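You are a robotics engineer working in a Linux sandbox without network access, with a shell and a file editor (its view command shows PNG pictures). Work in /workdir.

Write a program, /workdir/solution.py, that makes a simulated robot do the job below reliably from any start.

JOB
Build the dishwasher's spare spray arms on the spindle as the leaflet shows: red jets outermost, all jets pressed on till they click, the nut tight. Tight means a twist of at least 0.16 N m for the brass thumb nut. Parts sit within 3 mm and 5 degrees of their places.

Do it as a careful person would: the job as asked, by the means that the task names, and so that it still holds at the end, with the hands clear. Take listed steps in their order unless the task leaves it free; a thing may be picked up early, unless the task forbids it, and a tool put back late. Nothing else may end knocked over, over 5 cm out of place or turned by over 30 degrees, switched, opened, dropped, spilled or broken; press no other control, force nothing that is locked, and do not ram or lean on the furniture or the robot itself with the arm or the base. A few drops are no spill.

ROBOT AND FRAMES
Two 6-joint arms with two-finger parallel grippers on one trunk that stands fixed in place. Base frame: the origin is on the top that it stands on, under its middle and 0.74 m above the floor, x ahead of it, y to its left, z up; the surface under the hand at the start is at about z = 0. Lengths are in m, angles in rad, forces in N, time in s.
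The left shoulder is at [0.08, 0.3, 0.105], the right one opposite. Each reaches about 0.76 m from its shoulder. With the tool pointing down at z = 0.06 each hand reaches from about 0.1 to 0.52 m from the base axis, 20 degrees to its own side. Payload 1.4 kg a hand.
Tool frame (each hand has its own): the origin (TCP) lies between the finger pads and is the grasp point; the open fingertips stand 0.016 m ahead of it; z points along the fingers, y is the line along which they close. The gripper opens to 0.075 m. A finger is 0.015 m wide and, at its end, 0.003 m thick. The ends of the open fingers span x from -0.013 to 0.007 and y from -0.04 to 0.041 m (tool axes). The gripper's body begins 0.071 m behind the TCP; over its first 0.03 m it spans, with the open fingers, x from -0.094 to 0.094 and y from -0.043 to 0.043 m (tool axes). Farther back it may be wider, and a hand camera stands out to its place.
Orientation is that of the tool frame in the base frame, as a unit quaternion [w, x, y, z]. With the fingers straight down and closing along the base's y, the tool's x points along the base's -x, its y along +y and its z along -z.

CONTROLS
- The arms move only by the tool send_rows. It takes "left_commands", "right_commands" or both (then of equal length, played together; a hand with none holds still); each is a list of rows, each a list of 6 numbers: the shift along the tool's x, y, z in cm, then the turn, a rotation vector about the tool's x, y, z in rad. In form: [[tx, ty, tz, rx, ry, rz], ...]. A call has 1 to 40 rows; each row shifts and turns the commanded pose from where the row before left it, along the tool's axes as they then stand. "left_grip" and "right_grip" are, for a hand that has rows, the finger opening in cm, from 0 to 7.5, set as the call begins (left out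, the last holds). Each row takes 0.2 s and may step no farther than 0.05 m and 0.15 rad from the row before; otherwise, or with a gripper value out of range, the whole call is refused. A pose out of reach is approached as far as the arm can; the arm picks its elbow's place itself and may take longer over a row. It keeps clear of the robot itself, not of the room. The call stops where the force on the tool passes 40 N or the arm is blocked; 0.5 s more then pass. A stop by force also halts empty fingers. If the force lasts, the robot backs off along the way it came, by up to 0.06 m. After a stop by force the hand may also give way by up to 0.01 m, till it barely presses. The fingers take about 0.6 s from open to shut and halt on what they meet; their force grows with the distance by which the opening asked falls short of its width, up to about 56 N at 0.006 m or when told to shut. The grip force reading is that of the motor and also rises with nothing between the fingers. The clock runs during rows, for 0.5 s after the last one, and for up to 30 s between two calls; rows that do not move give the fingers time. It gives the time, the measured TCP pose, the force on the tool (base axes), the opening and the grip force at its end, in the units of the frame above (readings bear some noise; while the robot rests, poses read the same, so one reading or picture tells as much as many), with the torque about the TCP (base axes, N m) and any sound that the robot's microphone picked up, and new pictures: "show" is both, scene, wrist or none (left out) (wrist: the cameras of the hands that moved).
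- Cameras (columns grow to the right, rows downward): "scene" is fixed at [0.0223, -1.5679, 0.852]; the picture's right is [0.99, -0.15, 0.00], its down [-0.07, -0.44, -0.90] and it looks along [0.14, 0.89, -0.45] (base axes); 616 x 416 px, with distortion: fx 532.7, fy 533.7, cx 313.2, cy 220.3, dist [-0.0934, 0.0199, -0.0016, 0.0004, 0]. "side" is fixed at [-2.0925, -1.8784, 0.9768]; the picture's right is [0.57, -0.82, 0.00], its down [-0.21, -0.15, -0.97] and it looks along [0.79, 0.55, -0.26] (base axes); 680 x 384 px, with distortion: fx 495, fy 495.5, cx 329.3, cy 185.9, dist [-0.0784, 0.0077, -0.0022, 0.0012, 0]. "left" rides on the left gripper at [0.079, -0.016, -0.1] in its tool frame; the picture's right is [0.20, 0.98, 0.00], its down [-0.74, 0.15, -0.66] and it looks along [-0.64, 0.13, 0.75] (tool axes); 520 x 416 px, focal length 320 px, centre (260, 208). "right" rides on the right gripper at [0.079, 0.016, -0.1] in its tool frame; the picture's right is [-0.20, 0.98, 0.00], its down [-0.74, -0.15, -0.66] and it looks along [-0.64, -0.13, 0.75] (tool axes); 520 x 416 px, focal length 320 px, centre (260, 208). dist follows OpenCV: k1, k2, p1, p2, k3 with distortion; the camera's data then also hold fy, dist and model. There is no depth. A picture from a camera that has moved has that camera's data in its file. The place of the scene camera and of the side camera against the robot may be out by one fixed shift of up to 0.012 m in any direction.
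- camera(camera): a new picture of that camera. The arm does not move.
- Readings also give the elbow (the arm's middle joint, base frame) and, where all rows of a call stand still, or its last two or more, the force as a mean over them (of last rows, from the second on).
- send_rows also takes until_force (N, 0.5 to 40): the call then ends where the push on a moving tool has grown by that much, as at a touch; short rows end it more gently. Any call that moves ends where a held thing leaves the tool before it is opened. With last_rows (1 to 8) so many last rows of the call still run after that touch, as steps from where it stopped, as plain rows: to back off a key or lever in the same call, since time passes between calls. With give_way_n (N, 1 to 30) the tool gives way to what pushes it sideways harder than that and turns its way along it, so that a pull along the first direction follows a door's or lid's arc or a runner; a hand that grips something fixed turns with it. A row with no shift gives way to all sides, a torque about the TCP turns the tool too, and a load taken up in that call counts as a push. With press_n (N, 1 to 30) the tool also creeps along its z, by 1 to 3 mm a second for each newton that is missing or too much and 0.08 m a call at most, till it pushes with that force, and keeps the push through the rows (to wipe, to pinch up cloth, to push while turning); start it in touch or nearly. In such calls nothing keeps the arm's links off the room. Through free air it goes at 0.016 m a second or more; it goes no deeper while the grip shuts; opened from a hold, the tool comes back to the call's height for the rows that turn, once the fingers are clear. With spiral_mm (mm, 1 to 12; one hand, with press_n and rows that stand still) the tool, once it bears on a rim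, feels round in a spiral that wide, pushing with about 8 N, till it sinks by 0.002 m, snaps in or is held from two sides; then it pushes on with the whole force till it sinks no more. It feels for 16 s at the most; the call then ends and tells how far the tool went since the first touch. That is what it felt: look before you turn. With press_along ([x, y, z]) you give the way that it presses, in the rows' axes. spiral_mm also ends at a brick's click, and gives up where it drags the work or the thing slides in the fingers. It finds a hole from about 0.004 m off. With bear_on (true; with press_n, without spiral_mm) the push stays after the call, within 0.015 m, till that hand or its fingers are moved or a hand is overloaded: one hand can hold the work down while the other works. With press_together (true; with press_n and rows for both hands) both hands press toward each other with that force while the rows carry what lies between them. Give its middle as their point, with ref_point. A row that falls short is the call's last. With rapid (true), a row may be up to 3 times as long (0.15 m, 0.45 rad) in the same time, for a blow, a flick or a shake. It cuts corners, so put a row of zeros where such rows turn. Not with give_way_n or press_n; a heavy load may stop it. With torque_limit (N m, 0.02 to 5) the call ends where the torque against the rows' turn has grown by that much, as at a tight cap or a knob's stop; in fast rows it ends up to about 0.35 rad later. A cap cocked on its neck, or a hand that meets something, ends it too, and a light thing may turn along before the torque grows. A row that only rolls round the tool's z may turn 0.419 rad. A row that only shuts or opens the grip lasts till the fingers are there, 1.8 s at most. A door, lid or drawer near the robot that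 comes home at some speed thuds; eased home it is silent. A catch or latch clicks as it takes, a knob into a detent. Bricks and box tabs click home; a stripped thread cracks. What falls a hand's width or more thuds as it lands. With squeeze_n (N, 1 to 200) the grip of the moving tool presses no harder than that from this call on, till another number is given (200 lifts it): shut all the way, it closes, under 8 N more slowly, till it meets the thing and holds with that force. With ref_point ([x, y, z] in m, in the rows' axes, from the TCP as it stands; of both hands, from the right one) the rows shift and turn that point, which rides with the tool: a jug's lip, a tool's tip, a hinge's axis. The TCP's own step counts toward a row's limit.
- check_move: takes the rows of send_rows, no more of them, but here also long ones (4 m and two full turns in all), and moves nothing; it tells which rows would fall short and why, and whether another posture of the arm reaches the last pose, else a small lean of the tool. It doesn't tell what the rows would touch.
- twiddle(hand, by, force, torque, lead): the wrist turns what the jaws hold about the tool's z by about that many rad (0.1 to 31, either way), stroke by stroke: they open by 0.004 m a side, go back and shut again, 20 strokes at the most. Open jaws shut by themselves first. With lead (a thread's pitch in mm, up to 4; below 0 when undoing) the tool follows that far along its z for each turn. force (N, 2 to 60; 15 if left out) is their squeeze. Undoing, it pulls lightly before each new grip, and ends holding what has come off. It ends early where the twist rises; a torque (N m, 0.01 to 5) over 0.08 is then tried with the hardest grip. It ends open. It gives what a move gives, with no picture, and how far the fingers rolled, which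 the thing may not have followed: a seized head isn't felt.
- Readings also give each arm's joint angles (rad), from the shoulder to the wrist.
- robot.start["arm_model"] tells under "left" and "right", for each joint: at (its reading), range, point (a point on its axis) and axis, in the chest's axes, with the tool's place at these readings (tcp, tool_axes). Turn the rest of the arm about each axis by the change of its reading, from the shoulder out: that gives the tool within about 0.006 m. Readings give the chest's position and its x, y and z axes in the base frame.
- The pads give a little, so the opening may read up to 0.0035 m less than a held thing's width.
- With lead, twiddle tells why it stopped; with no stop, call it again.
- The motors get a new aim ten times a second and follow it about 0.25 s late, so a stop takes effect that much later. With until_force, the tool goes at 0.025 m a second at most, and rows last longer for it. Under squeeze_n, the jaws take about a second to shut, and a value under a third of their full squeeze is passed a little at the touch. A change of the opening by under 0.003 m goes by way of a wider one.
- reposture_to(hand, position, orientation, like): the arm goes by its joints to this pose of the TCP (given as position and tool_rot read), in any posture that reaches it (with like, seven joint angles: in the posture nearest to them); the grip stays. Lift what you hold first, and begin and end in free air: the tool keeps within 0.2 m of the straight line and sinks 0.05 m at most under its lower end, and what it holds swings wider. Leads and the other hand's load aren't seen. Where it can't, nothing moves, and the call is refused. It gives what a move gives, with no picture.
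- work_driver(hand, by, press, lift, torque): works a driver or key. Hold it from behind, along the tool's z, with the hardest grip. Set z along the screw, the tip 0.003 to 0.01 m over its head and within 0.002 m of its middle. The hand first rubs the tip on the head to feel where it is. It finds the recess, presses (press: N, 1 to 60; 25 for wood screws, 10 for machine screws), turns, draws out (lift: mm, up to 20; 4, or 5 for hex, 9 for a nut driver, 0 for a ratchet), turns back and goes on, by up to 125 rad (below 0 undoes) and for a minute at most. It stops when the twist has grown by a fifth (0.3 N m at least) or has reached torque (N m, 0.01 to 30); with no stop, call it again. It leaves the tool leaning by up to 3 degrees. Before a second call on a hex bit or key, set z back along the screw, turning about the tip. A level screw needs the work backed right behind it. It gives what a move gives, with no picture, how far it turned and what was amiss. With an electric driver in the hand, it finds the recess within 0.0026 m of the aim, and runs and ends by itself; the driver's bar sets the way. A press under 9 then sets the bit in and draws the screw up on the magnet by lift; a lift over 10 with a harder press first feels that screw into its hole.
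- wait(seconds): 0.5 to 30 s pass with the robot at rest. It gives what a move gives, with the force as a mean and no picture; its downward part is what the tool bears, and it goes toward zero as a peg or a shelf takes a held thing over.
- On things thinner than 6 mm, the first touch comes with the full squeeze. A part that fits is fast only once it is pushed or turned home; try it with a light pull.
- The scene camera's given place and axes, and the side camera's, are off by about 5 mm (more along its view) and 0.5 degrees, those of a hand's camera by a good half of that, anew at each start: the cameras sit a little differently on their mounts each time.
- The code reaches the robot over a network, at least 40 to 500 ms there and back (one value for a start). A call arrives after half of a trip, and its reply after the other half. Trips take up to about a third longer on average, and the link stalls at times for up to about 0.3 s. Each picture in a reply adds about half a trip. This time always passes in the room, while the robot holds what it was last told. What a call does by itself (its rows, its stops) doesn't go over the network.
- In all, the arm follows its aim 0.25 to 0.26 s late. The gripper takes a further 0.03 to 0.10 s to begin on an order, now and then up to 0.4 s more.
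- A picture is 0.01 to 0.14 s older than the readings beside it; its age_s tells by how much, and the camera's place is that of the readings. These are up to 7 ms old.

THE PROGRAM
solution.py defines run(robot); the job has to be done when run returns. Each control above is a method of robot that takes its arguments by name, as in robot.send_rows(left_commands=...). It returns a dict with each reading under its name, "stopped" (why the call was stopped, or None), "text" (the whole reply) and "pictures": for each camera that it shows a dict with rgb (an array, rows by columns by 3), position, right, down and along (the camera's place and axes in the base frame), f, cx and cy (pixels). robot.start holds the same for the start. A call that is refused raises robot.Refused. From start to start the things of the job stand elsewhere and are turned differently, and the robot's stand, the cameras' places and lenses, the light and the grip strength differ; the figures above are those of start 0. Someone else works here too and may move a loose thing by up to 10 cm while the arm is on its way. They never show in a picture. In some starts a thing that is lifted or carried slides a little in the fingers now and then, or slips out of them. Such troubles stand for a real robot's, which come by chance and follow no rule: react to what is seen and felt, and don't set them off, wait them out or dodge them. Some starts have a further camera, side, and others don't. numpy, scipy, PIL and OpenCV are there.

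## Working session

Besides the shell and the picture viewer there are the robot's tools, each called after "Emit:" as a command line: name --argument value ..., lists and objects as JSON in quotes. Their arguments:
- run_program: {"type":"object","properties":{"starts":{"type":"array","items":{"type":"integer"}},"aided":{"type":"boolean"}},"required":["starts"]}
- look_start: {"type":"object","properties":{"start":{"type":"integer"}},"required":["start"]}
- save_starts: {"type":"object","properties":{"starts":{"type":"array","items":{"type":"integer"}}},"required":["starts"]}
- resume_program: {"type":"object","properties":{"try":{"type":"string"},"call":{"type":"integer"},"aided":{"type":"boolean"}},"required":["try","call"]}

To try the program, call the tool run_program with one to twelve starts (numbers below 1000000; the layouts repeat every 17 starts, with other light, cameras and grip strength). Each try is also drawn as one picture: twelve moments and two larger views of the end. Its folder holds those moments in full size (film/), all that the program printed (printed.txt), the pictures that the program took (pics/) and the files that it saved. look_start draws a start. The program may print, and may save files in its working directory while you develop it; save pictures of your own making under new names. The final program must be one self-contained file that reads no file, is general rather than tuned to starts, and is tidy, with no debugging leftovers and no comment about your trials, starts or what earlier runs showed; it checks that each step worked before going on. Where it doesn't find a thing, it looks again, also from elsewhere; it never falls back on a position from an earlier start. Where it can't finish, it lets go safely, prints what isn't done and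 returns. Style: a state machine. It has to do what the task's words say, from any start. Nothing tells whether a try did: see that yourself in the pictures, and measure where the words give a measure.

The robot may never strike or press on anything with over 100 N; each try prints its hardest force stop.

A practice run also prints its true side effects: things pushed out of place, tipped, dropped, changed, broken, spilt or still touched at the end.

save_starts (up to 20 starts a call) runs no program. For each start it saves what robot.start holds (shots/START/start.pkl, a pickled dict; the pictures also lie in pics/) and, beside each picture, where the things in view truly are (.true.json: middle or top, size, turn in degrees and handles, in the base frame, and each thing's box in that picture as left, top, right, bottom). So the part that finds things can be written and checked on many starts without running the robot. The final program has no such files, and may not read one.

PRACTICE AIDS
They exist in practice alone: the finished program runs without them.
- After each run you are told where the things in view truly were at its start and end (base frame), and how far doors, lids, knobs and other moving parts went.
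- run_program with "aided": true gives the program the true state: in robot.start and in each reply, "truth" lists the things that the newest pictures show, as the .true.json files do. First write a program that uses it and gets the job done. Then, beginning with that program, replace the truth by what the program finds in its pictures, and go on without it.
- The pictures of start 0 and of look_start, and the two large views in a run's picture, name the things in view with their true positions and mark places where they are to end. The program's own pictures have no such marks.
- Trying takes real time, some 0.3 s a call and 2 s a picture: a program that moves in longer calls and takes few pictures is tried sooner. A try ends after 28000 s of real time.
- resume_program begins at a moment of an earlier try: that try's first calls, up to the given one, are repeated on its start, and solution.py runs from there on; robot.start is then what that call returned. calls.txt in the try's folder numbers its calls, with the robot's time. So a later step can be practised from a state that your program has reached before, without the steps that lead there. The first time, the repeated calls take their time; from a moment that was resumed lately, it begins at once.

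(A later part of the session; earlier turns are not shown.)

View /tmp/m.png

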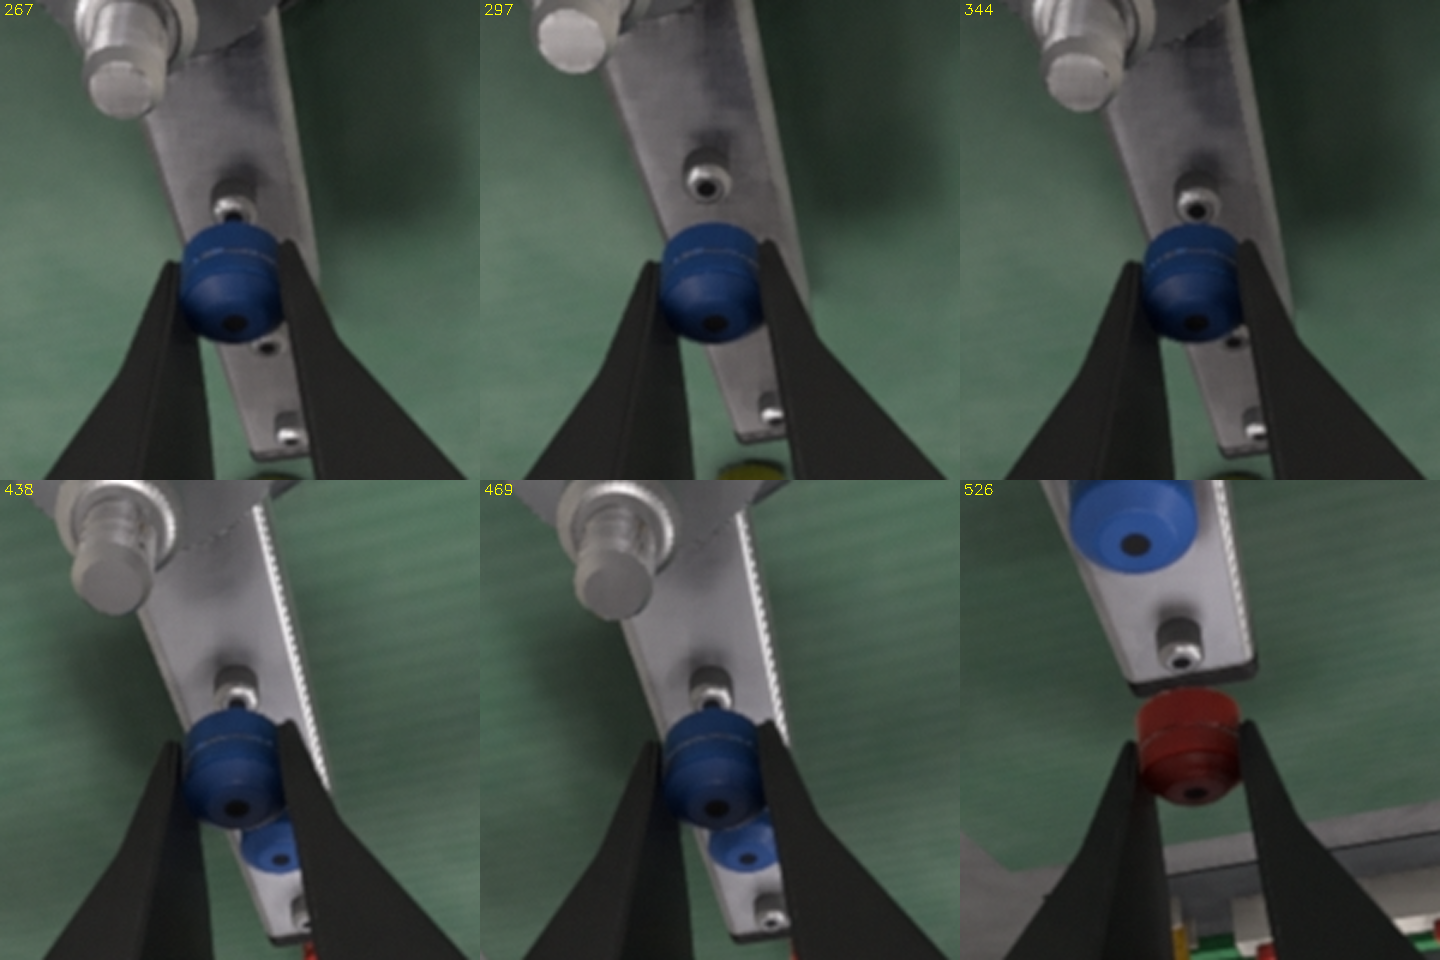

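```bash
cd /workdir && wc src/* && cat src/a_base.py
```

```text
   125    608   5288 src/a_base.py
   285   1548  13690 src/b_hand.py
    59    356   2775 src/c_parts.py
   263   1998  14780 src/d_vision.py
   354   2153  18256 src/e_bench.py
   407   2673  21158 src/f_plan.py
   569   2907  27081 src/g_job.py
  2062  12243 103028 total
"""Builds the dishwasher's spray arm set on its spindle.

The hands first survey the bench with their cameras. That gives a map of the parts and,
from the same pictures, the errors of the arms' readings. A state machine (class Job) then
takes the parts in the leaflet's order: it plans a grasp, looks again, picks, fits, and
checks the fit. Lengths are in m and angles in rad, in the base frame unless noted.
"""
from collections import Counter
from contextlib import suppress
from copy import copy
from dataclasses import dataclass, field, replace
from itertools import combinations, permutations, product

import cv2
import numpy as np
from scipy.spatial.transform import Rotation

cv2.setNumThreads(1)


# ---------------------------------------------------------------------------- geometry

UP = np.array([0.0, 0.0, 1.0])
LEAST_ELBOW_BEND = 0.5       # with a straighter elbow the arm strays from its rows


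def wrap(angle, period=2 * np.pi):
    return (angle + period / 2) % period - period / 2


def unit(vectors):
    return vectors / np.maximum(np.linalg.norm(vectors, axis=-1, keepdims=True), 1e-12)


def level(angle):
    """Horizontal unit vectors at these angles from the base's x."""
    angle = np.asarray(angle, float)
    return np.stack([np.cos(angle), np.sin(angle), np.zeros_like(angle)], -1)


def rotation(vector):
    return Rotation.from_rotvec(vector).as_matrix()


def rotation_vector(matrix):
    return Rotation.from_matrix(matrix).as_rotvec()


def tool_axes(heading, tilt):
    """Fingers down and tilted toward `heading`, closing along a level line across it."""
    heading, tilt = np.broadcast_arrays(heading, tilt)
    across = level(heading + np.pi / 2)
    along = np.sin(tilt)[..., None] * level(heading) - np.cos(tilt)[..., None] * UP
    return np.stack([np.cross(across, along), across, along], -1)


def heading_of(axes):
    return np.arctan2(-axes[..., 0, 1], axes[..., 1, 1])


def polyline(corners, spacing):
    """Points along straight lines through the corners, without the first corner."""
    corners = np.asarray(corners, float)
    pieces = []
    for a, b in zip(corners[:-1], corners[1:]):
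        count = max(1, int(np.ceil(np.linalg.norm((b - a) / spacing))))
        pieces.append(np.linspace(a, b, count + 1)[1:])
    return np.concatenate(pieces)


class Chain:
    """Kinematics of one arm as its readings give them, for many postures at once."""

    def __init__(self, model, chest):
        self.used = [i for i, (low, high) in enumerate(model["range"]) if high > low]
        self.home = np.array(model["at"])[self.used]
        self.low, self.high = np.array(model["range"])[self.used].T
        self.low[2] = LEAST_ELBOW_BEND
        self.points = np.array(model["point"])[self.used] + chest
        self.axes = unit(np.array(model["axis"], float)[self.used])
        self.crosses = np.cross(np.eye(3), self.axes[:, None])
        self.tcp = np.array(model["tcp"]) + chest
        self.tool = Rotation.from_matrix(np.array(model["tool_axes"]).T).as_matrix()
        self.shoulder = self.points[0]

    def forward(self, joints, jacobian=False):
        turn, shift = np.eye(3), np.zeros(3)
        axes, points = [], []
        for i, (point, cross) in enumerate(zip(self.points, self.crosses)):
            angle = (joints[..., i] - self.home[i])[..., None, None]
            pivot = turn @ point + shift
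            turn = turn @ (np.eye(3) + np.sin(angle) * cross + (1 - np.cos(angle)) * (cross @ cross))
            shift = pivot - turn @ point
            axes.append(turn @ self.axes[i])
            points.append(turn @ point + shift)
        position = turn @ self.tcp + shift
        if not jacobian:
            return position, turn @ self.tool
        axes, points = np.stack(axes, -2), np.stack(points, -2)
        columns = np.concatenate([np.cross(axes, position[..., None, :] - points), axes], -1)
        return position, turn @ self.tool, columns.swapaxes(-1, -2)

    def inverse(self, position, axes, seed=None):
        """Joint angles for these poses, and whether each pose was reached."""
        if seed is None:
            away = position - self.shoulder
            azimuth = np.arctan2(away[..., 1], away[..., 0])
            seed = np.broadcast_to(self.home, azimuth.shape + (6,)).copy()
            seed[..., 0] += np.sign(self.axes[0, 2]) * azimuth
            seed[..., 5] += np.sign(self.axes[5, 2]) * wrap(heading_of(axes) - azimuth)
        joints = np.broadcast_to(seed, position.shape[:-1] + (6,)).copy()
        weight = np.array([1, 1, 1, 0.3, 0.3, 0.3])
        for _ in range(25):
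            now, now_axes, columns = self.forward(joints, True)
            twist = 0.5 * np.cross(now_axes, axes, axis=-2).sum(-1)
            miss = np.concatenate([position - now, twist], -1) * weight
            size = np.linalg.norm(miss, axis=-1)
            if size.max() < 1e-5:
                break
            columns = columns * weight[:, None]
            rows = columns.swapaxes(-1, -2)
            step = (rows @ np.linalg.solve(columns @ rows + 1e-5 * np.eye(6), miss[..., None]))[..., 0]
            joints += step * 0.4 / np.maximum(np.abs(step).max(-1, keepdims=True), 0.4)
            joints = np.clip(joints, self.low - 0.2, self.high + 0.2)
        return joints, size < 3e-4
```

```bash
cd /workdir && cat src/b_hand.py
```

```text
# ---------------------------------------------------------------------------- the hands

FRICTION = np.array([9, 24, 18, 14, 10, 10]) * 1e-3    # how far a joint trails its command
SHAKE = FRICTION * [1, 1, -1, 1, 1, 1]                 # frees all joints, hardly moves the TCP
PLAY = np.array([3.1, 0.5, 0.2, 0.4, 1.2, 1.6]) * 1e-3  # of the gears, to each side
FLEX = np.array([0, 26, 5, 48, 130, 0]) * 1e-3         # bending for each metre of the hand's lever
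HAND_MIDDLE = np.array([-0.044, 0.0, -0.1])
OPEN = 0.075

# What a hand's calibration holds, with the spread expected of it: offsets of the joint
# readings, shift and turn of the camera on its mount, shift and turn of the arm's base.
ERROR_SPREAD = np.r_[np.radians([0.3, 0.8, 0.8, 3, 1.3, 2.5]), [0.004] * 3, np.radians([0.35] * 3),
                     [0.02, 0.005, 0.008], np.radians([0.5, 1, 0.3])]


# A finger's outline in the tool frame: x, z and thickness. It flares out toward -x.
FINGER = np.array([(7, -55, 24), (7, -15, 7), (5, 16, 3), (-4, 16, 3), (-33, -15, 7),
                   (-50, -33, 15), (-100, -50, 22), (-100, -62, 24)]) * 1e-3
FINGERTIPS = np.array([[0.004, -0.0399, 0.0165], [0.004, 0.0399, 0.0165]])    # as pictured, when open


def gripper_pieces(opening):
    """Corners of the two fingers and of the palm, in the tool frame."""
    x, z, thickness = FINGER.T
    fingers = [np.vstack([np.c_[x, side * (opening / 2 + 0 * x), z], np.c_[x, side * (opening / 2 + thickness), z]])
               for side in (-1, 1)]
    return fingers + [np.array(list(product((-0.1, 0.0), (-0.06, 0.06), (-0.062, -0.08))))]


class Halted(Exception):
    """A move did not run to its end."""


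@dataclass(eq=False)
class Shot:
    """A wrist picture, with the state of the arm that took it."""
    hand: "Hand"
    rgb: np.ndarray
    joints: np.ndarray
    opening: float
    focal: float
    centre: np.ndarray
    place: np.ndarray = None
    axes: np.ndarray = None
    tones: np.ndarray = None
    clear: np.ndarray = None

    def locate(self):
        """Works out where the camera was, by the hand's present calibration."""
        self.place, self.axes = self.hand.camera(self.joints)
        return self

    def prepare(self):
        """Makes the log picture, in which contrast is the same in light and shade, and masks the gripper."""
        self.locate()
        self.tones = np.log(cv2.GaussianBlur(self.rgb.astype(np.float32), (0, 0), 0.6) + 10)
        self.clear = np.ones(self.rgb.shape[:2], np.float32)
        position, axes = self.hand.pose(self.joints)
        for piece in gripper_pieces(self.opening):
            self.hide(piece @ axes.T + position)
        return self

    def forget(self):
        self.tones = self.clear = None

    def hide(self, points):
        """Masks the convex thing that has these corners."""
        points = points[(points - self.place) @ self.axes[:, 2] > 0.02]
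        if len(points) > 2:
            cv2.fillConvexPoly(self.clear, cv2.convexHull(self.project(points).round().astype(np.int32)), 0)

    def project(self, points):
        local = (points - self.place) @ self.axes
        return local[..., :2] / np.maximum(local[..., 2:], 1e-3) * self.focal + self.centre

    def ray(self, pixels):
        flat = (pixels - self.centre) / self.focal
        return np.concatenate([flat, np.ones_like(flat[..., :1])], -1) @ self.axes.T

    def at_height(self, pixels, z):
        ray = self.ray(pixels)
        return self.place + ray * (z - self.place[2]) / np.minimum(ray[..., 2:], -1e-3)

    def shift_onto(self, pixel, point, loose=(0.0, 0.0, 0.0)):
        """The least shift that brings a point onto a pixel's ray; `loose` is a way that it goes more easily."""
        ray, weights = self.ray(pixel), np.linalg.inv(np.eye(3) + np.outer(loose, loose))
        return self.place + ray * (ray @ weights @ (point - self.place)) / (ray @ weights @ ray) - point

    def scale(self, point):
        """Pixels to the metre at this point."""
        return self.focal / np.maximum((point - self.place) @ self.axes[:, 2], 1e-3)

    def steepness(self, point):
        """Sine of the angle at which the camera looks down on this point."""
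        return unit(self.place - point)[..., 2]

    def sees(self, pixels):
        return sample(self.clear, pixels) > 0.99

    def shows(self, points):
        """Which points are in plain view: unmasked, near, and seen from well above."""
        return self.sees(self.project(points)) & (self.steepness(points) > 0.58) & \
            (np.linalg.norm(points - self.place, axis=-1) < 0.42) & ((points - self.place) @ self.axes[:, 2] > 0.05)


def sample(picture, pixels):
    """The picture's values at these pixels; zero outside it."""
    grid = np.float32(pixels).reshape(-1, pixels.shape[-2] if pixels.ndim > 1 else 1, 2)
    values = cv2.remap(picture, np.clip(grid, -9, 9999), None, cv2.INTER_LINEAR)
    return values.reshape(pixels.shape[:-1] + picture.shape[2:])


class Hand:
    """One arm with its gripper and camera. Poses here are true ones, not read ones."""

    def __init__(self, robot, side):
        start = robot.start
        self.robot, self.side = robot, side
        self.chain = Chain(start["arm_model"][side], np.array(start["chest position"]))
        self.error = np.zeros(len(ERROR_SPREAD))
        self.sag = np.zeros(6)
        self.heard = []
        self.troublesome = []        # postures that the arm could not be brought to
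        self.read(start)
        self.resync()
        picture = start["pictures"][side]
        position, axes = self.command
        self.mount = axes.T @ (picture["position"] - position), axes.T @ self.picture_axes(picture)

    @staticmethod
    def picture_axes(picture):
        columns = np.array([picture["right"], picture["down"], picture["along"]]).T
        return Rotation.from_matrix(columns).as_matrix()

    def read(self, reply):
        key = self.side + "_"
        w, x, y, z = reply[key + "tool_rot"]
        self.reading = np.array(reply[key + "position"]), Rotation.from_quat([x, y, z, w]).as_matrix()
        self.angles = list(reply[key + "joint angles"])
        self.joints = self.chain.inverse(*self.reading, np.array(self.angles)[self.chain.used])[0]
        self.opening = reply[key + "width"]
        self.twist = reply[key + "wrist_torque"][2]
        if reply.get("heard"):
            self.heard.append(str(reply["heard"]))

    def resync(self):
        """After a stop the robot takes the measured pose for the commanded one."""
        self.command = self.reading
        self.ordered = self.aim = self.joints

    def check(self, reply):
        """Reads a move's reply, and raises Halted if the move was cut short."""
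        self.read(reply)
        if reply["stopped"] or "commanded pose is now" in reply["text"] or any("reach" in key for key in reply):
            self.abandon_move()
            raise Halted(reply["stopped"] or "a pose was out of reach")

    def abandon_move(self):
        self.troublesome.append(self.aim)
        self.resync()

    def anchor(self):
        """Rows are relative and their errors add up; this absolute move makes the commanded pose known again."""
        position, axes = self.command
        x, y, z, w = Rotation.from_matrix(axes).as_quat().tolist()
        with suppress(self.robot.Refused):
            self.check(self.robot.reposture_to(hand=self.side, position=position.tolist(), orientation=[w, x, y, z],
                                               like=self.angles))

    def pose(self, joints, error=None):
        error = self.error if error is None else error
        position, axes = self.chain.forward(joints + error[:6])
        turn, base = rotation(error[15:18]), self.chain.shoulder
        return (position - base) @ turn.T + base + error[12:15], turn @ axes

    def camera(self, joints, error=None):
        error = self.error if error is None else error
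        position, axes = self.pose(joints, error)
        place, turn = self.camera_in_tool(error)
        return position + axes @ place, axes @ turn

    def camera_in_tool(self, error=None):
        error = self.error if error is None else error
        return self.mount[0] + error[6:9], self.mount[1] @ rotation(error[9:12])

    def bending(self, joints):
        """How far the hand's weight turns the links away from their readings."""
        _, axes, columns = self.chain.forward(joints, True)
        lever = columns[..., 2, :] + np.cross(columns[..., 3:, :], (axes @ HAND_MIDDLE)[..., None], axis=-2)[..., 2, :]
        return -FLEX * lever

    def links(self, joints):
        """Where the links stand: bent, and behind the motors by the gears' play."""
        return joints + self.bending(joints) - PLAY * np.tanh((self.ordered - joints) / 0.005)

    def now(self):
        return self.pose(self.links(self.joints))

    def planned(self, joints):
        return self.pose(joints + self.bending(joints))

    def solve(self, position, axes, seed=None):
        """Joint readings for true poses, and how far each is from a joint's limit."""
        turn, base = rotation(self.error[15:18]), self.chain.shoulder
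        joints, reached = self.chain.inverse((position - self.error[12:15] - base) @ turn + base,
                                             turn.T @ axes, seed)
        joints = joints - self.error[:6]
        joints = joints - self.bending(joints)
        room = np.minimum(joints - self.chain.low, self.chain.high - joints).min(-1)
        return joints, np.where(reached, room, -1.0)

    def rows(self, orders):
        """Rows for send_rows that lead through these joint angles, and the angles of each."""
        path = np.vstack([self.ordered, np.clip(orders, self.chain.low + 0.004, self.chain.high - 0.004)])
        positions, axes = self.chain.forward(path)
        turns = rotation_vector(axes[:-1].swapaxes(1, 2) @ axes[1:])
        counts = np.maximum(np.linalg.norm(np.diff(positions, axis=0), axis=1) / 0.042,
                            np.linalg.norm(turns, axis=1) / 0.135)
        path = np.concatenate([np.linspace(a, b, int(n) + 2)[1:] for a, b, n in zip(path, path[1:], counts)])
        positions, axes = self.chain.forward(path)
        before = np.concatenate([[self.command[1]], axes[:-1]])
        shifts = np.einsum("ni,nij->nj", np.diff(np.vstack([self.command[0], positions]), axis=0), before)
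        return np.hstack([100 * shifts, rotation_vector(before.swapaxes(1, 2) @ axes)]), path

    def send(self, orders, opening=None, **options):
        rows, path = self.rows(orders)
        if opening is not None:
            options[self.side + "_grip"] = float(100 * np.clip(opening, 0, OPEN))
        for first in range(0, len(rows), 40):
            last = min(first + 40, len(rows))
            options[self.side + "_commands"] = rows[first:last].tolist()
            self.check(self.robot.send_rows(**options))
            self.ordered = path[last - 1]
            self.command = self.chain.forward(self.ordered)

    def follow(self, path, rest=0, **options):
        """Goes through joint waypoints, with the command ahead by each joint's friction."""
        steps = np.diff(np.vstack([self.aim, path]), axis=0)
        orders = path + self.sag + 0.8 * FRICTION * np.tanh(steps / 0.004)
        self.aim = path[-1]
        self.send(np.vstack([orders] + [orders[-1]] * rest), **options)

    def line(self, position, axes, spacing):
        """Joint waypoints of the straight way from where the hand is aimed to this pose."""
        start, start_axes = self.planned(self.aim)
        turn = rotation_vector(axes @ start_axes.T)
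        count = int(max(np.linalg.norm(position - start) / spacing, np.linalg.norm(turn) / 0.1)) + 1
        shares = np.linspace(0, 1, count + 1)[1:, None]
        path, room = self.solve(start + shares * (position - start), rotation(shares * turn) @ start_axes, self.aim)
        if room.min() < -0.02:
            raise Halted("a pose is out of reach")
        return path

    def glide(self, path, calming=0, opening=None):
        """Goes through joint waypoints with a slight shake, so that friction holds no joint back."""
        strength = np.r_[np.full(len(path), 1.3), np.linspace(1.6, 0.6, calming), 0, 0]
        path = np.vstack([path] + [path[-1]] * (calming + 2))
        self.aim = path[-1]
        self.send(path + self.sag + (strength * (-1) ** np.arange(len(path)))[:, None] * SHAKE, opening)

    def settle(self, position, axes, sideways=0.001, upright=0.0015, tries=3, spacing=0.005):
        """Goes straight to a pose and works off what is left of the error. Gives that rest."""
        for _ in range(tries):
            self.glide(self.line(position, axes, spacing), calming=12)
            miss = self.now()[0] - position
            behind = self.aim + self.bending(self.joints) - self.links(self.joints)
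            self.sag = np.clip(self.sag + 0.7 * behind, -0.025, 0.025)
            if np.linalg.norm(miss[:2]) < sideways and abs(miss[2]) < upright:
                break
        return miss

    def grip(self, opening):
        self.send(np.tile(self.ordered, (6 if opening == 0 else 4, 1)), opening=opening, squeeze_n=200)

    def hears(self, sound):
        return any(sound in text for text in self.heard)

    def shot(self):
        picture = self.robot.camera(camera=self.side)["pictures"][self.side]
        axes = self.picture_axes(picture) @ self.mount[1].T
        joints = self.chain.inverse(picture["position"] - axes @ self.mount[0], axes, self.joints)[0]
        centre = np.array([picture["cx"], picture["cy"]]) - 0.5
        return Shot(self, np.asarray(picture["rgb"]), self.links(joints), self.opening, picture["f"], centre).locate()
```

```bash
cd /workdir && cat src/c_parts.py && cat src/f_plan.py
```

```text
# ---------------------------------------------------------------------------- the kit

@dataclass(frozen=True)
class Kind:
    """A kind of part: a round body with a hole, and for the two arms a bar with nipples."""
    name: str
    radius: float
    height: float
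    hole: float
    count: int = 1
    seat: float = 0.0            # height of its foot once it is built in
    grip: float = 0.003          # how far above its foot the fingers end
    half_length: float = 0.0
    half_width: float = 0.0
    nipples: tuple = ()
    nipple_radius: float = 0.0
    shades: tuple = (0, 256)     # how bright a grey part's top may look

    @property
    def is_arm(self):
        return self.half_length > 0

    @property
    def is_jet(self):
        return self.count > 1

    @property
    def sections(self):
        """Its round body as cylinders: the radius, and the heights of both ends above its foot."""
        if self.is_jet:
            return (self.radius, 0.0005, 0.007), (0.92 * self.radius, 0.007, 0.011), (0.55 * self.radius, 0.0146, 0.015)
        if self is NUT:
            return (0.0094, 0.0, 0.005), (self.radius, 0.005, self.height)
        return ((self.radius, 0.0, self.height),)


MAT = 0.003
NIPPLE = 0.008                   # how far a nipple stands up from its bar
SPINDLE = Kind("spindle", 0.045, 0.006, 0.0175, shades=(25, 125))
SPINDLE_SECTIONS = ((0.045, 0.003, 0.009), (0.0175, 0.009, 0.029), (0.0067, 0.029, 0.099), (0.004, 0.099, 0.111))
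SPINDLE_TIP = 0.111
RING = Kind("slide ring", 0.0171, 0.009, 0.007, seat=0.029, grip=0.0015, shades=(120, 256))
WIDE = Kind("wide wash arm", 0.0219, 0.026, 0.007, seat=0.038, grip=0.008, half_length=0.149, half_width=0.012,
            nipples=(-0.131, -0.093, -0.055, 0.055, 0.093, 0.131), nipple_radius=0.004, shades=(60, 200))
BLUE = Kind("blue wash jet", 0.009, 0.015, 0.002, count=4, grip=0.0045)
RED = Kind("red drive jet", 0.009, 0.015, 0.002, count=2, grip=0.0045)
BUSH = Kind("spacer bush", 0.0127, 0.016, 0.008, seat=0.064, shades=(10, 105))
THIN = Kind("thin rinse arm", 0.0158, 0.020, 0.007, seat=0.080, grip=0.004, half_length=0.13, half_width=0.0075,
            nipples=(-0.112, -0.061, 0.061, 0.112), nipple_radius=0.0026, shades=(60, 200))
YELLOW = Kind("yellow rinse jet", 0.007, 0.015, 0.0016, count=4, grip=0.0045)
NUT = Kind("brass thumb nut", 0.0157, 0.015, 0.004, seat=0.100, grip=0.005)
PARTS = (RING, WIDE, BLUE, RED, BUSH, THIN, YELLOW, NUT)
WANTED_YAW = {WIDE: np.pi / 2, THIN: 0.0}
JET_PLACES = {BLUE: [(WIDE, d) for d in WIDE.nipples[1:-1]],
              RED: [(WIDE, WIDE.nipples[0]), (WIDE, WIDE.nipples[-1])],
              YELLOW: [(THIN, d) for d in THIN.nipples]}
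NUT_PITCH, NUT_CATCHES = 0.00125, 0.1065      # the height of its foot when the thread takes it


# ---------------------------------------------------------------------------- keeping clear

class Body:
    """A hand, and the part in it, as balls."""
    WRIST = np.array([(-0.105, 0, -0.165), (-0.044, 0, -0.19), (-0.044, 0, -0.24)])   # tool frame, at no roll

    def __init__(self, hand, opening, hold=None):
        x, z, thickness = polyline(FINGER, np.array([0.007, 0.007, 1])).T
        balls = [np.c_[x, side * (opening / 2 + share * thickness), z, 0 * x] for side in (-1, 1) for share in (0, 1)]
        balls.append(list(product(np.linspace(-0.082, -0.006, 6), np.linspace(-0.03, 0.03, 4), [-0.084], [0.014])))
        camera = hand.mount[0] - 0.015 * hand.mount[1][:, 2]
        balls.append(np.insert(np.linspace([-0.01, 0, -0.12], camera, 9), 3, 0.009, axis=1))
        balls.append([(*camera, 0.021), (-0.044, 0, -0.11, 0.036), (-0.044, 0, -0.15, 0.036)])
        if hold is not None:
            balls.append(np.insert(hold.corners(), 3, 0.003, axis=1))
        balls = np.concatenate(balls)
        self.hand, self.centres, self.sizes = hand, balls[:, :3], np.r_[balls[:, 3], [0.043] * len(self.WRIST)]

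    def at(self, joints):
        pieces = []
        for centres, angles in ((self.centres, joints), (self.WRIST, joints * [1, 1, 1, 1, 1, 0])):
            position, axes = self.hand.planned(angles)
            pieces.append(position[..., None, :] + centres @ axes.swapaxes(-1, -2))
        return np.concatenate(pieces, -2), self.sizes


class Obstacles:
    """All that a hand may hit, taken as solid down to the bench; so the way straight up is always free."""

    def __init__(self, bench, hand, without=None, yaws=None):
        self.prisms = []
        for thing in bench.loose():
            if thing is not without:
                self.add_part(thing.kind, thing.top, thing.yaw)
        self.add(bench.axis(0.009), 0.045)
        self.add(bench.axis(0.029), 0.021)
        self.add(bench.axis(SPINDLE_TIP), 0.0067)
        for kind, (_, _, top) in zip(bench.stack, bench.stack_sections()):
            if kind is without:
                continue
            yaw = (yaws or bench.yaws).get(kind, 0.0)
            self.add_part(kind, bench.axis(top), yaw)
            for (arm, distance), jet in bench.jets.items():
                if arm is kind:
                    self.add(bench.nipple(arm, distance, yaw) + (jet.height - NIPPLE) * UP, jet.radius)
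        self.of_the_job = len(self.prisms)
        self.add((0, 0, 0.08), 0.05)
        self.add((-0.01, 0, 0.8), 0.03)
        for other in bench.hands:
            x, y, _ = other.chain.shoulder + other.error[12:15]
            self.add((x, y, 0.012), 0.04, (0, 0.075))
            self.add((x, y, 0.16 if other is hand else 0.5), 0.05 if other is hand else 0.08)
        self.prisms = np.array(self.prisms, np.float32)
        self.origin = bench.axis(0)
        self.blocks = [(LEAFLET_FOOT, -LEAFLET_HALF_WIDTH, LEAFLET_HALF_WIDTH, LEAFLET_HEIGHT, LEAFLET_LEAN),
                       (WALL, -9, 9, 9, 0), *NEIGHBOURS]

    def add(self, top, radius, half=(0, 0)):
        """An upright prism: all within `radius` of the line from top - half to top + half."""
        self.prisms.append((*top, radius, *half[:2]))

    def add_part(self, kind, top, yaw):
        self.add(top, kind.radius)
        if kind.is_arm:
            self.add(top - NIPPLE * UP, kind.half_width, (kind.half_length - kind.half_width / 2) * level(yaw))
            self.add(top, 0.004, kind.nipples[-1] * level(yaw))

    @staticmethod
    def outside(*gaps):
        """The distance to a corner, from the distances beyond its faces."""
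        return np.sqrt(sum(np.maximum(gap, 0) ** 2 for gap in gaps)) + np.minimum(np.maximum.reduce(gaps), 0)

    def covers(self, thing):
        """Whether something taller than the loose parts stands over a thing, so that it can't be lifted."""
        nearby = copy(self)
        nearby.prisms, nearby.blocks = self.prisms[:self.of_the_job], []
        return nearby.clearance(part_corners(thing.kind, thing.foot, rotation(thing.yaw * UP)), 0.006, lift=0.036) < 0

    def clearance(self, centres, sizes, floor=False, lift=0.0):
        """For each set of balls, how near they come to anything, up to 0.05 m."""
        x, y, z = np.ascontiguousarray(np.moveaxis(centres + lift * UP, -1, 0), np.float32)
        sizes = np.float32(sizes)
        low, high = ([extreme(a + sign * (sizes + 0.05), initial=-sign * 9) for a in (x, y, z)]
                     for extreme, sign in ((np.min, -1), (np.max, 1)))
        nearest = z - MAT if floor else np.full_like(z, 9)
        for px, py, top, radius, hx, hy in self.prisms:
            if top > low[2] and low[0] < px + abs(hx) + radius and px - abs(hx) - radius < high[0] \
                    and low[1] < py + abs(hy) + radius and py - abs(hy) - radius < high[1]:
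                dx, dy = x - px, y - py
                share = np.clip((dx * hx + dy * hy) / (hx * hx + hy * hy + np.float32(1e-12)), -1, 1)
                dx, dy = dx - share * hx, dy - share * hy
                nearest = np.minimum(nearest, self.outside(np.sqrt(dx * dx + dy * dy) - radius, z - top))
        x, y = x - np.float32(self.origin[0]), y - np.float32(self.origin[1])
        for front, right, left, height, lean in self.blocks:
            before = (front - x) * float(np.cos(lean)) + z * float(np.sin(lean))
            nearest = np.minimum(nearest, self.outside(before, np.maximum(right - y, y - left), z - height))
        return np.minimum((nearest - sizes).min(-1), 0.05)


def column(body, obstacles, position, axes, seed=None):
    """Postures from a pose straight up, till the hand is well clear or can go no higher."""
    joints, room = body.hand.solve(position + np.arange(13)[:, None] * 0.01 * UP, np.broadcast_to(axes, (13, 3, 3)), seed)
    enough = (obstacles.clearance(*body.at(joints), floor=True) > 0.03)[:-1] | (room[1:] < 0.03)
    return joints[:np.append(enough, True).argmax() + 1]


def route(body, obstacles, start, end):
    """Corners of a clear way between two postures, by way of raised ones. None if there is none."""
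    chain = body.hand.chain

    def raised(joints):
        steps = [amount * np.array([0, *way, 0, 0]) for amount in (0.12, 0.25, 0.4, 0.6)
                 for way in ((-1, 0, 0), (-1, 0, 1), (-1, 0.7, 0), (0, -1, 1))]
        return [joints] + [np.clip(joints + step, chain.low + 0.05, chain.high - 0.05) for step in steps]

    def gaps(path):
        return obstacles.clearance(*body.at(path), floor=True)

    def cost(a, b, least):
        clear = gaps(polyline([a, b], 0.035))
        crowding = np.sum(np.maximum(0.03 - clear, 0) ** 2) / 0.02 ** 2
        return np.linalg.norm(b - a) + crowding if clear.min() > least else np.inf

    lows = [min(0.006, gaps(joints) - 0.002) for joints in (start, end)]
    outs, ins = ([(cost(joints, via, least), via) for via in raised(joints)] for joints, least in zip((start, end), lows))
    best, way = np.inf, None
    pairs = [(first + second, np.linalg.norm(a - b), a, b) for first, a in outs for second, b in ins]
    for ends, length, a, b in sorted(pairs, key=lambda pair: pair[0] + pair[1]):
        if ends + length > best - 0.05 or ends == np.inf:
            break
        total = ends + cost(a, b, min(lows))
        if total < best:
            best, way = total, [start, a, b, end]
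    return way


# ---------------------------------------------------------------------------- choosing grasps

GRASP_POINT = np.array([0.0, 0.0, 0.014])     # near the fingers' ends; it goes on the part's axis
TILTS = (0.0, 0.15, 0.3, 0.45, 0.6, 0.72, 0.8)
YAWS = np.radians(np.arange(0, 360, 15))
STROKE = 6                                    # of the nut, in steps of YAWS
HOVER = 0.04
ROOMY, SNUG = 0.014, 0.008                    # how much wider than a part the fingers open


@dataclass(eq=False)
class Hold:
    """How a part sits in a hand: its foot and its axes in the tool frame."""
    kind: Kind
    foot: np.ndarray
    axes: np.ndarray
    tilt: float
    by_bar: bool

    @classmethod
    def planned(cls, kind, tilt, skew=0.0, higher=0.0, outward=0.0):
        tool = tool_axes(skew, tilt)
        height = kind.grip + higher + 0.006 * abs(np.sin(tilt)) + 0.002 * np.cos(tilt)
        beyond = 0.003 * tilt * level(skew)      # slanted fingers reach past the axis, or they squeeze the part out
        return cls(kind, GRASP_POINT - (beyond + [outward, 0, height]) @ tool, tool.T, tilt, outward != 0)

    @property
    def tilt_cost(self):
        return 0.8 * self.tilt ** 2 + 4 * max(self.tilt - 0.55, 0)

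    @property
    def width(self):
        return 2 * (self.kind.half_width if self.by_bar else self.kind.radius)

    def tool_pose(self, foot, yaw):
        """Where the tool has to be for the part to stand upright there."""
        axes = rotation(np.multiply.outer(yaw, UP)) @ self.axes.T
        return foot - axes @ self.foot, axes

    def yaw(self, axes):
        """How the part is turned while the tool has these axes."""
        bar = axes @ self.axes[:, 0]
        return np.arctan2(bar[1], bar[0])

    def corners(self):
        return part_corners(self.kind, self.foot, self.axes)


@dataclass(eq=False)
class Goal:
    """Where a part's foot is to go, and from how far above it is lowered."""
    foot: np.ndarray
    hover: float
    yaw: float = None        # wanted of an arm
    nipple: tuple = None     # (arm, distance) for a jet
    aside: bool = False      # only put down on the mat


@dataclass(eq=False)
class Plan:
    cost: float
    hand: Hand
    thing: Thing
    goal: Goal
    hold: Hold
    opening: float
    pick_yaw: float
    place_yaw: float


def goals_for(bench, kind):
    if kind.is_jet:
        return [Goal(bench.nipple(*place) - NIPPLE * UP, NIPPLE + 0.016, nipple=place)
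                for place in JET_PLACES[kind] if place not in bench.jets]
    return [Goal(bench.axis(kind.seat), SPINDLE_TIP + 0.013 - kind.seat, WANTED_YAW.get(kind))]


def postures(hand, holds, foot, yaws, hover):
    """For each hold at each yaw: the joints, and a cost that is infinite where the hand can't be there and above."""
    position, axes = (np.array(part) for part in zip(*(hold.tool_pose(foot, yaws) for hold in holds)))
    joints, costs = np.zeros(position.shape[:2] + (6,)), np.full(position.shape[:2], np.inf)
    away = position - hand.chain.shoulder
    distance = np.linalg.norm(away[..., :2], axis=-1)
    near = (distance < 0.68) & (np.abs(wrap(heading_of(axes) - np.arctan2(away[..., 1], away[..., 0]))) < 2.3)
    if near.any():
        both, room = hand.solve(np.stack([position[near], position[near] + hover * UP]), np.stack([axes[near]] * 2))
        joints[near], room = both[0], room.min(0)
        strain = 0.04 * both[0, :, 5] ** 2 + 8 * np.maximum(distance[near] - 0.4, 0) ** 2 + 20 * np.maximum(0.17 - distance[near], 0)
        strain += sum(3 * np.exp(-((both[..., 1:] - bad[1:]) ** 2).sum(-1) / 0.3 ** 2).max(0) for bad in hand.troublesome)
        costs[near] = np.where(room > 0.035, 0.02 / np.maximum(room, 0.035) + strain, np.inf)
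    return joints, costs


def with_crowding(joints, costs, body, obstacles, lift=0.0):
    """These costs, raised where the hand comes near something and infinite where it would touch."""
    costs, reached = costs.copy(), costs < np.inf
    clear = obstacles.clearance(*body.at(joints[reached]), lift=lift)
    costs[reached] += np.where(clear > 0.0025, (0.008 / np.maximum(clear, 0.0025)) ** 2, np.inf)
    return costs


def grasps(kind, higher=0.0):
    """The holds to choose from. An arm may also be taken askew, or by its bar."""
    ways = [(0.0, 0.0)]
    if kind.is_arm:
        ways += [(skew, 0.0) for skew in (-0.4, -0.2, 0.2, 0.4)] + [(0.0, outward) for outward in (-0.06, 0.06)]
    return [Hold.planned(kind, tilt, skew, higher * (not outward), outward) for tilt in TILTS for skew, outward in ways]


class Picks:
    """The ways in which one hand could pick one thing up."""

    def __init__(self, bench, hand, thing):
        self.bench, self.hand, self.thing = bench, hand, thing
        kind, self.yaws = thing.kind, np.r_[YAWS, YAWS + YAWS[1] / 2]
        inside, across_edge = bench.inside_mat(thing.top)
        if kind.is_arm:
            self.yaws = thing.yaw + np.array([0, np.pi])
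        elif bench.leans(thing):     # closing across the edge, the pads set it nearly upright
            self.yaws = across_edge + np.pi / 2 + np.add.outer([0, np.pi], [-0.25, 0, 0.25]).ravel()
        higher = max(0.0, MAT - thing.foot[2]) if inside > -kind.radius - 0.015 else 0.0
        self.styles = [(0.0, higher, ROOMY), (1.0, higher, SNUG)]
        if not kind.is_jet and kind is not RING:
            self.styles.append((1.0, 0.011 - kind.grip, ROOMY))
        self.holds = {higher: grasps(kind, higher) for _, higher, _ in self.styles}
        self.postures = {higher: postures(hand, holds, thing.foot, self.yaws, HOVER) for higher, holds in self.holds.items()}

    def hidden(self, joints, obstacles):
        """Whether something stands between the thing and the camera, while the hand is above it."""
        camera = self.hand.camera(joints)[0] + HOVER * UP
        line = self.thing.top + np.linspace(0.1, 0.9, 17)[:, None] * (camera - self.thing.top)[..., None, :]
        return obstacles.clearance(line, 0.008) < 0

    def options(self, arm_yaws=None):
        """For each grasp the best way: its cost, the hold, the opening and the yaw."""
        thing, obstacles = self.thing, Obstacles(self.bench, self.hand, self.thing, arm_yaws)
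        covered = obstacles.covers(thing)
        options = []
        for extra, higher, gap in self.styles:
            opening = 2 * thing.kind.radius + gap
            costs = with_crowding(*self.postures[higher], Body(self.hand, opening), obstacles) + (np.inf if covered else extra)
            costs = costs + 2 * self.hidden(self.postures[higher][0], obstacles)
            options.append([(row.min() + hold.tilt_cost, hold, opening, self.yaws[row.argmin()])
                            for row, hold in zip(costs, self.holds[higher])])
        return [min(styles, key=lambda option: option[0]) for styles in zip(*options)]


def place_options(bench, hand, holds, goal, without=None):
    """For each hold: the cost of bringing the part to a goal so, and the best yaw."""
    kind = holds[0].kind
    yaws = YAWS + (goal.yaw or 0.0)
    costs = with_crowding(*postures(hand, holds, goal.foot, yaws, goal.hover), Body(hand, 2 * kind.radius + ROOMY),
                          Obstacles(bench, hand, without), 0.0 if goal.aside else 0.008)
    if goal.yaw is not None:
        astray = np.abs(wrap(YAWS, np.pi))
        costs = costs + np.where(astray < 0.01, 0, np.inf if goal.aside else 3 + 2 * astray)
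    costs = costs + [[(2 if goal.aside else np.inf) if hold.by_bar else 0] for hold in holds]
    if kind is NUT and not goal.aside:
        costs = np.max([np.roll(costs, step, axis=1) for step in range(STROKE + 1)], axis=0)
    return [(row.min(), yaws[row.argmin()]) for row in costs]


def carries(bench, things, goals):
    """The best plan for each thing to each goal, by one hand; its cost is infinite if there is none."""
    holds = grasps(things[0].kind)
    plans = {}
    for hand in bench.hands:
        picks = {thing: Picks(bench, hand, thing).options() for thing in things}
        for goal in goals:
            places = place_options(bench, hand, holds, goal, things[0] if len(things) == 1 else None)
            for thing in things:
                options = [Plan(first + second, hand, thing, goal, *pick, place_yaw)
                           for (first, *pick), (second, place_yaw) in zip(picks[thing], places)]
                plans[thing, goal] = min(options + [plans.get((thing, goal), options[0])], key=lambda plan: plan.cost)
    return plans


def plan_fitting(bench, things, goals):
    """The first carry of the best pairing of things with goals."""
    plans = carries(bench, things, goals)
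    count = min(len(things), len(goals))
    pairings = [[plans[pair] for pair in zip(chosen, order)]
                for chosen in combinations(things, count) for order in permutations(goals, count)]
    return min(min(pairings, key=lambda pairing: sum(min(plan.cost, 30) for plan in pairing)), key=lambda plan: plan.cost)


def free_spots(bench, kind, without=None):
    """Goals on the mat with room around them, now and when the kind's turn comes; the handiest first."""
    xs, ys = (np.arange(low + 0.025, high - 0.025, 0.025) for low, high in bench.mat.T)
    spots = np.array(list(product(xs, ys, [MAT])))
    yaw = np.pi / 2 if kind.is_arm else 0.0
    corners = part_corners(kind, spots[:, None], rotation(yaw * UP))
    room = np.min([Obstacles(state, bench.hands[0], without).clearance(corners, 0.0)
                   for state in (bench, bench.foreseen(kind))], axis=0)
    reach = np.array([np.linalg.norm((spots - hand.chain.shoulder)[:, :2], axis=1) for hand in bench.hands])
    crowded = np.maximum(0.13 - np.linalg.norm(spots - bench.axis(MAT), axis=1), 0)
    goals = []
    for i in np.argsort(np.maximum(reach.max(0), 0.45) + np.maximum(reach.min(0), 0.36) + 2 * crowded - 5 * room):
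        if room[i] > 0.015 and all(np.linalg.norm(spots[i] - goal.foot) > 0.04 for goal in goals):
            goals.append(Goal(spots[i], HOVER, yaw if kind.is_arm else None, aside=True))
    return goals


def plan_relay(bench, thing, nipple=None):
    """A carry to a spot from which a hand can take the thing on to its place, when its turn comes."""
    later = bench.foreseen(thing.kind)
    later.things = [other for other in later.things if other is not thing]
    goals = [goal for goal in goals_for(later, thing.kind) if nipple in (None, goal.nipple)]
    best = None
    for spot in free_spots(bench, thing.kind, thing)[:8]:
        first = carries(bench, [thing], [spot])[thing, spot]
        if first.cost < np.inf:
            there = Thing(thing.kind, spot.foot + thing.kind.height * UP, spot.yaw or 0.0)
            second = min(plan.cost for plan in carries(later, [there], goals).values())
            first.cost += second
            if best is None or first.cost < best.cost:
                best = first
            if second < 1.3:
                break
    return best if best is not None and best.cost < np.inf else None


def plan_turn(bench, arm, angle):
    """A hand and a hold for turning an arm on the spindle between loosely closed fingers."""
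    places = (np.array(arm.nipples[1:]) + arm.nipples[:-1]) / 2
    holds = [Hold.planned(arm, tilt, skew, outward=outward)
             for tilt in TILTS for skew in (0.0, np.pi) for outward in places if outward]
    yaws = bench.yaws[arm] + np.linspace(0, angle, 5)
    options = []
    for hand in bench.hands:
        costs = with_crowding(*postures(hand, holds, bench.axis(arm.seat), yaws, 0.03),
                              Body(hand, 2 * arm.half_width + ROOMY), Obstacles(bench, hand, arm))
        options += [(row.max() + hold.tilt_cost, hand, hold) for row, hold in zip(costs, holds)]
    cost, hand, hold = min(options, key=lambda option: option[0])
    return (hand, hold) if cost < np.inf else None


def plan_unblocking(bench, things):
    """Turns of the arms on the spindle that let a hand get at one of these things, or None."""
    angles = np.radians([0, 20, -20, 40, -40, 65, -65, 90])
    picks = [Picks(bench, hand, thing) for hand in bench.hands for thing in things]
    best, least = None, np.inf
    for turns in sorted(product(angles, repeat=len(bench.yaws)), key=lambda t: np.abs(t).sum() + np.count_nonzero(t))[1:]:
        effort = 2 * (np.abs(turns).sum() + np.count_nonzero(turns))
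        if effort > least:
            break
        yaws = {arm: yaw + turn for (arm, yaw), turn in zip(bench.yaws.items(), turns)}
        cost = effort + min(option[0] for ways in picks for option in ways.options(yaws))
        if cost < least:
            best, least = yaws, cost
    return best


def plan_view(bench, window, points, weights, seed):
    """Of many random postures, the clear one whose picture should show the most of these points."""
    low, high = [-1.6, -0.6, 0.65, 0.6, 1.1, -1.9], [1.6, 1.2, 2.2, 1.45, 2.0, 1.9]
    joints = np.random.default_rng(seed).uniform(low, high, (1500, 6))
    options = []
    for hand in bench.hands:
        place, axes = hand.camera(joints)
        handy = np.flatnonzero((axes[:, 2, 2] < -0.55) & (place[:, 2] > 0.17) & (place[:, 2] < 0.36))
        gains = [weights @ replace(window[hand], place=place[i], axes=axes[i]).shows(points) for i in handy]
        best = handy[np.argsort(gains)[::-1][:60]]
        obstacles = Obstacles(bench, hand)
        for i in best[obstacles.clearance(*Body(hand, OPEN).at(joints[best]), floor=True) > 0.035][:10]:
            shown = np.flatnonzero(replace(window[hand], place=place[i], axes=axes[i]).shows(points))
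            lines = points[shown, None] + np.linspace(0.12, 0.8, 12)[:, None] * (place[i] - points[shown, None])
            options.append((weights[shown] @ (obstacles.clearance(lines, 0.0) > 0), hand, joints[i]))
    return max(options, key=lambda option: option[0])[1:] if options else None
```

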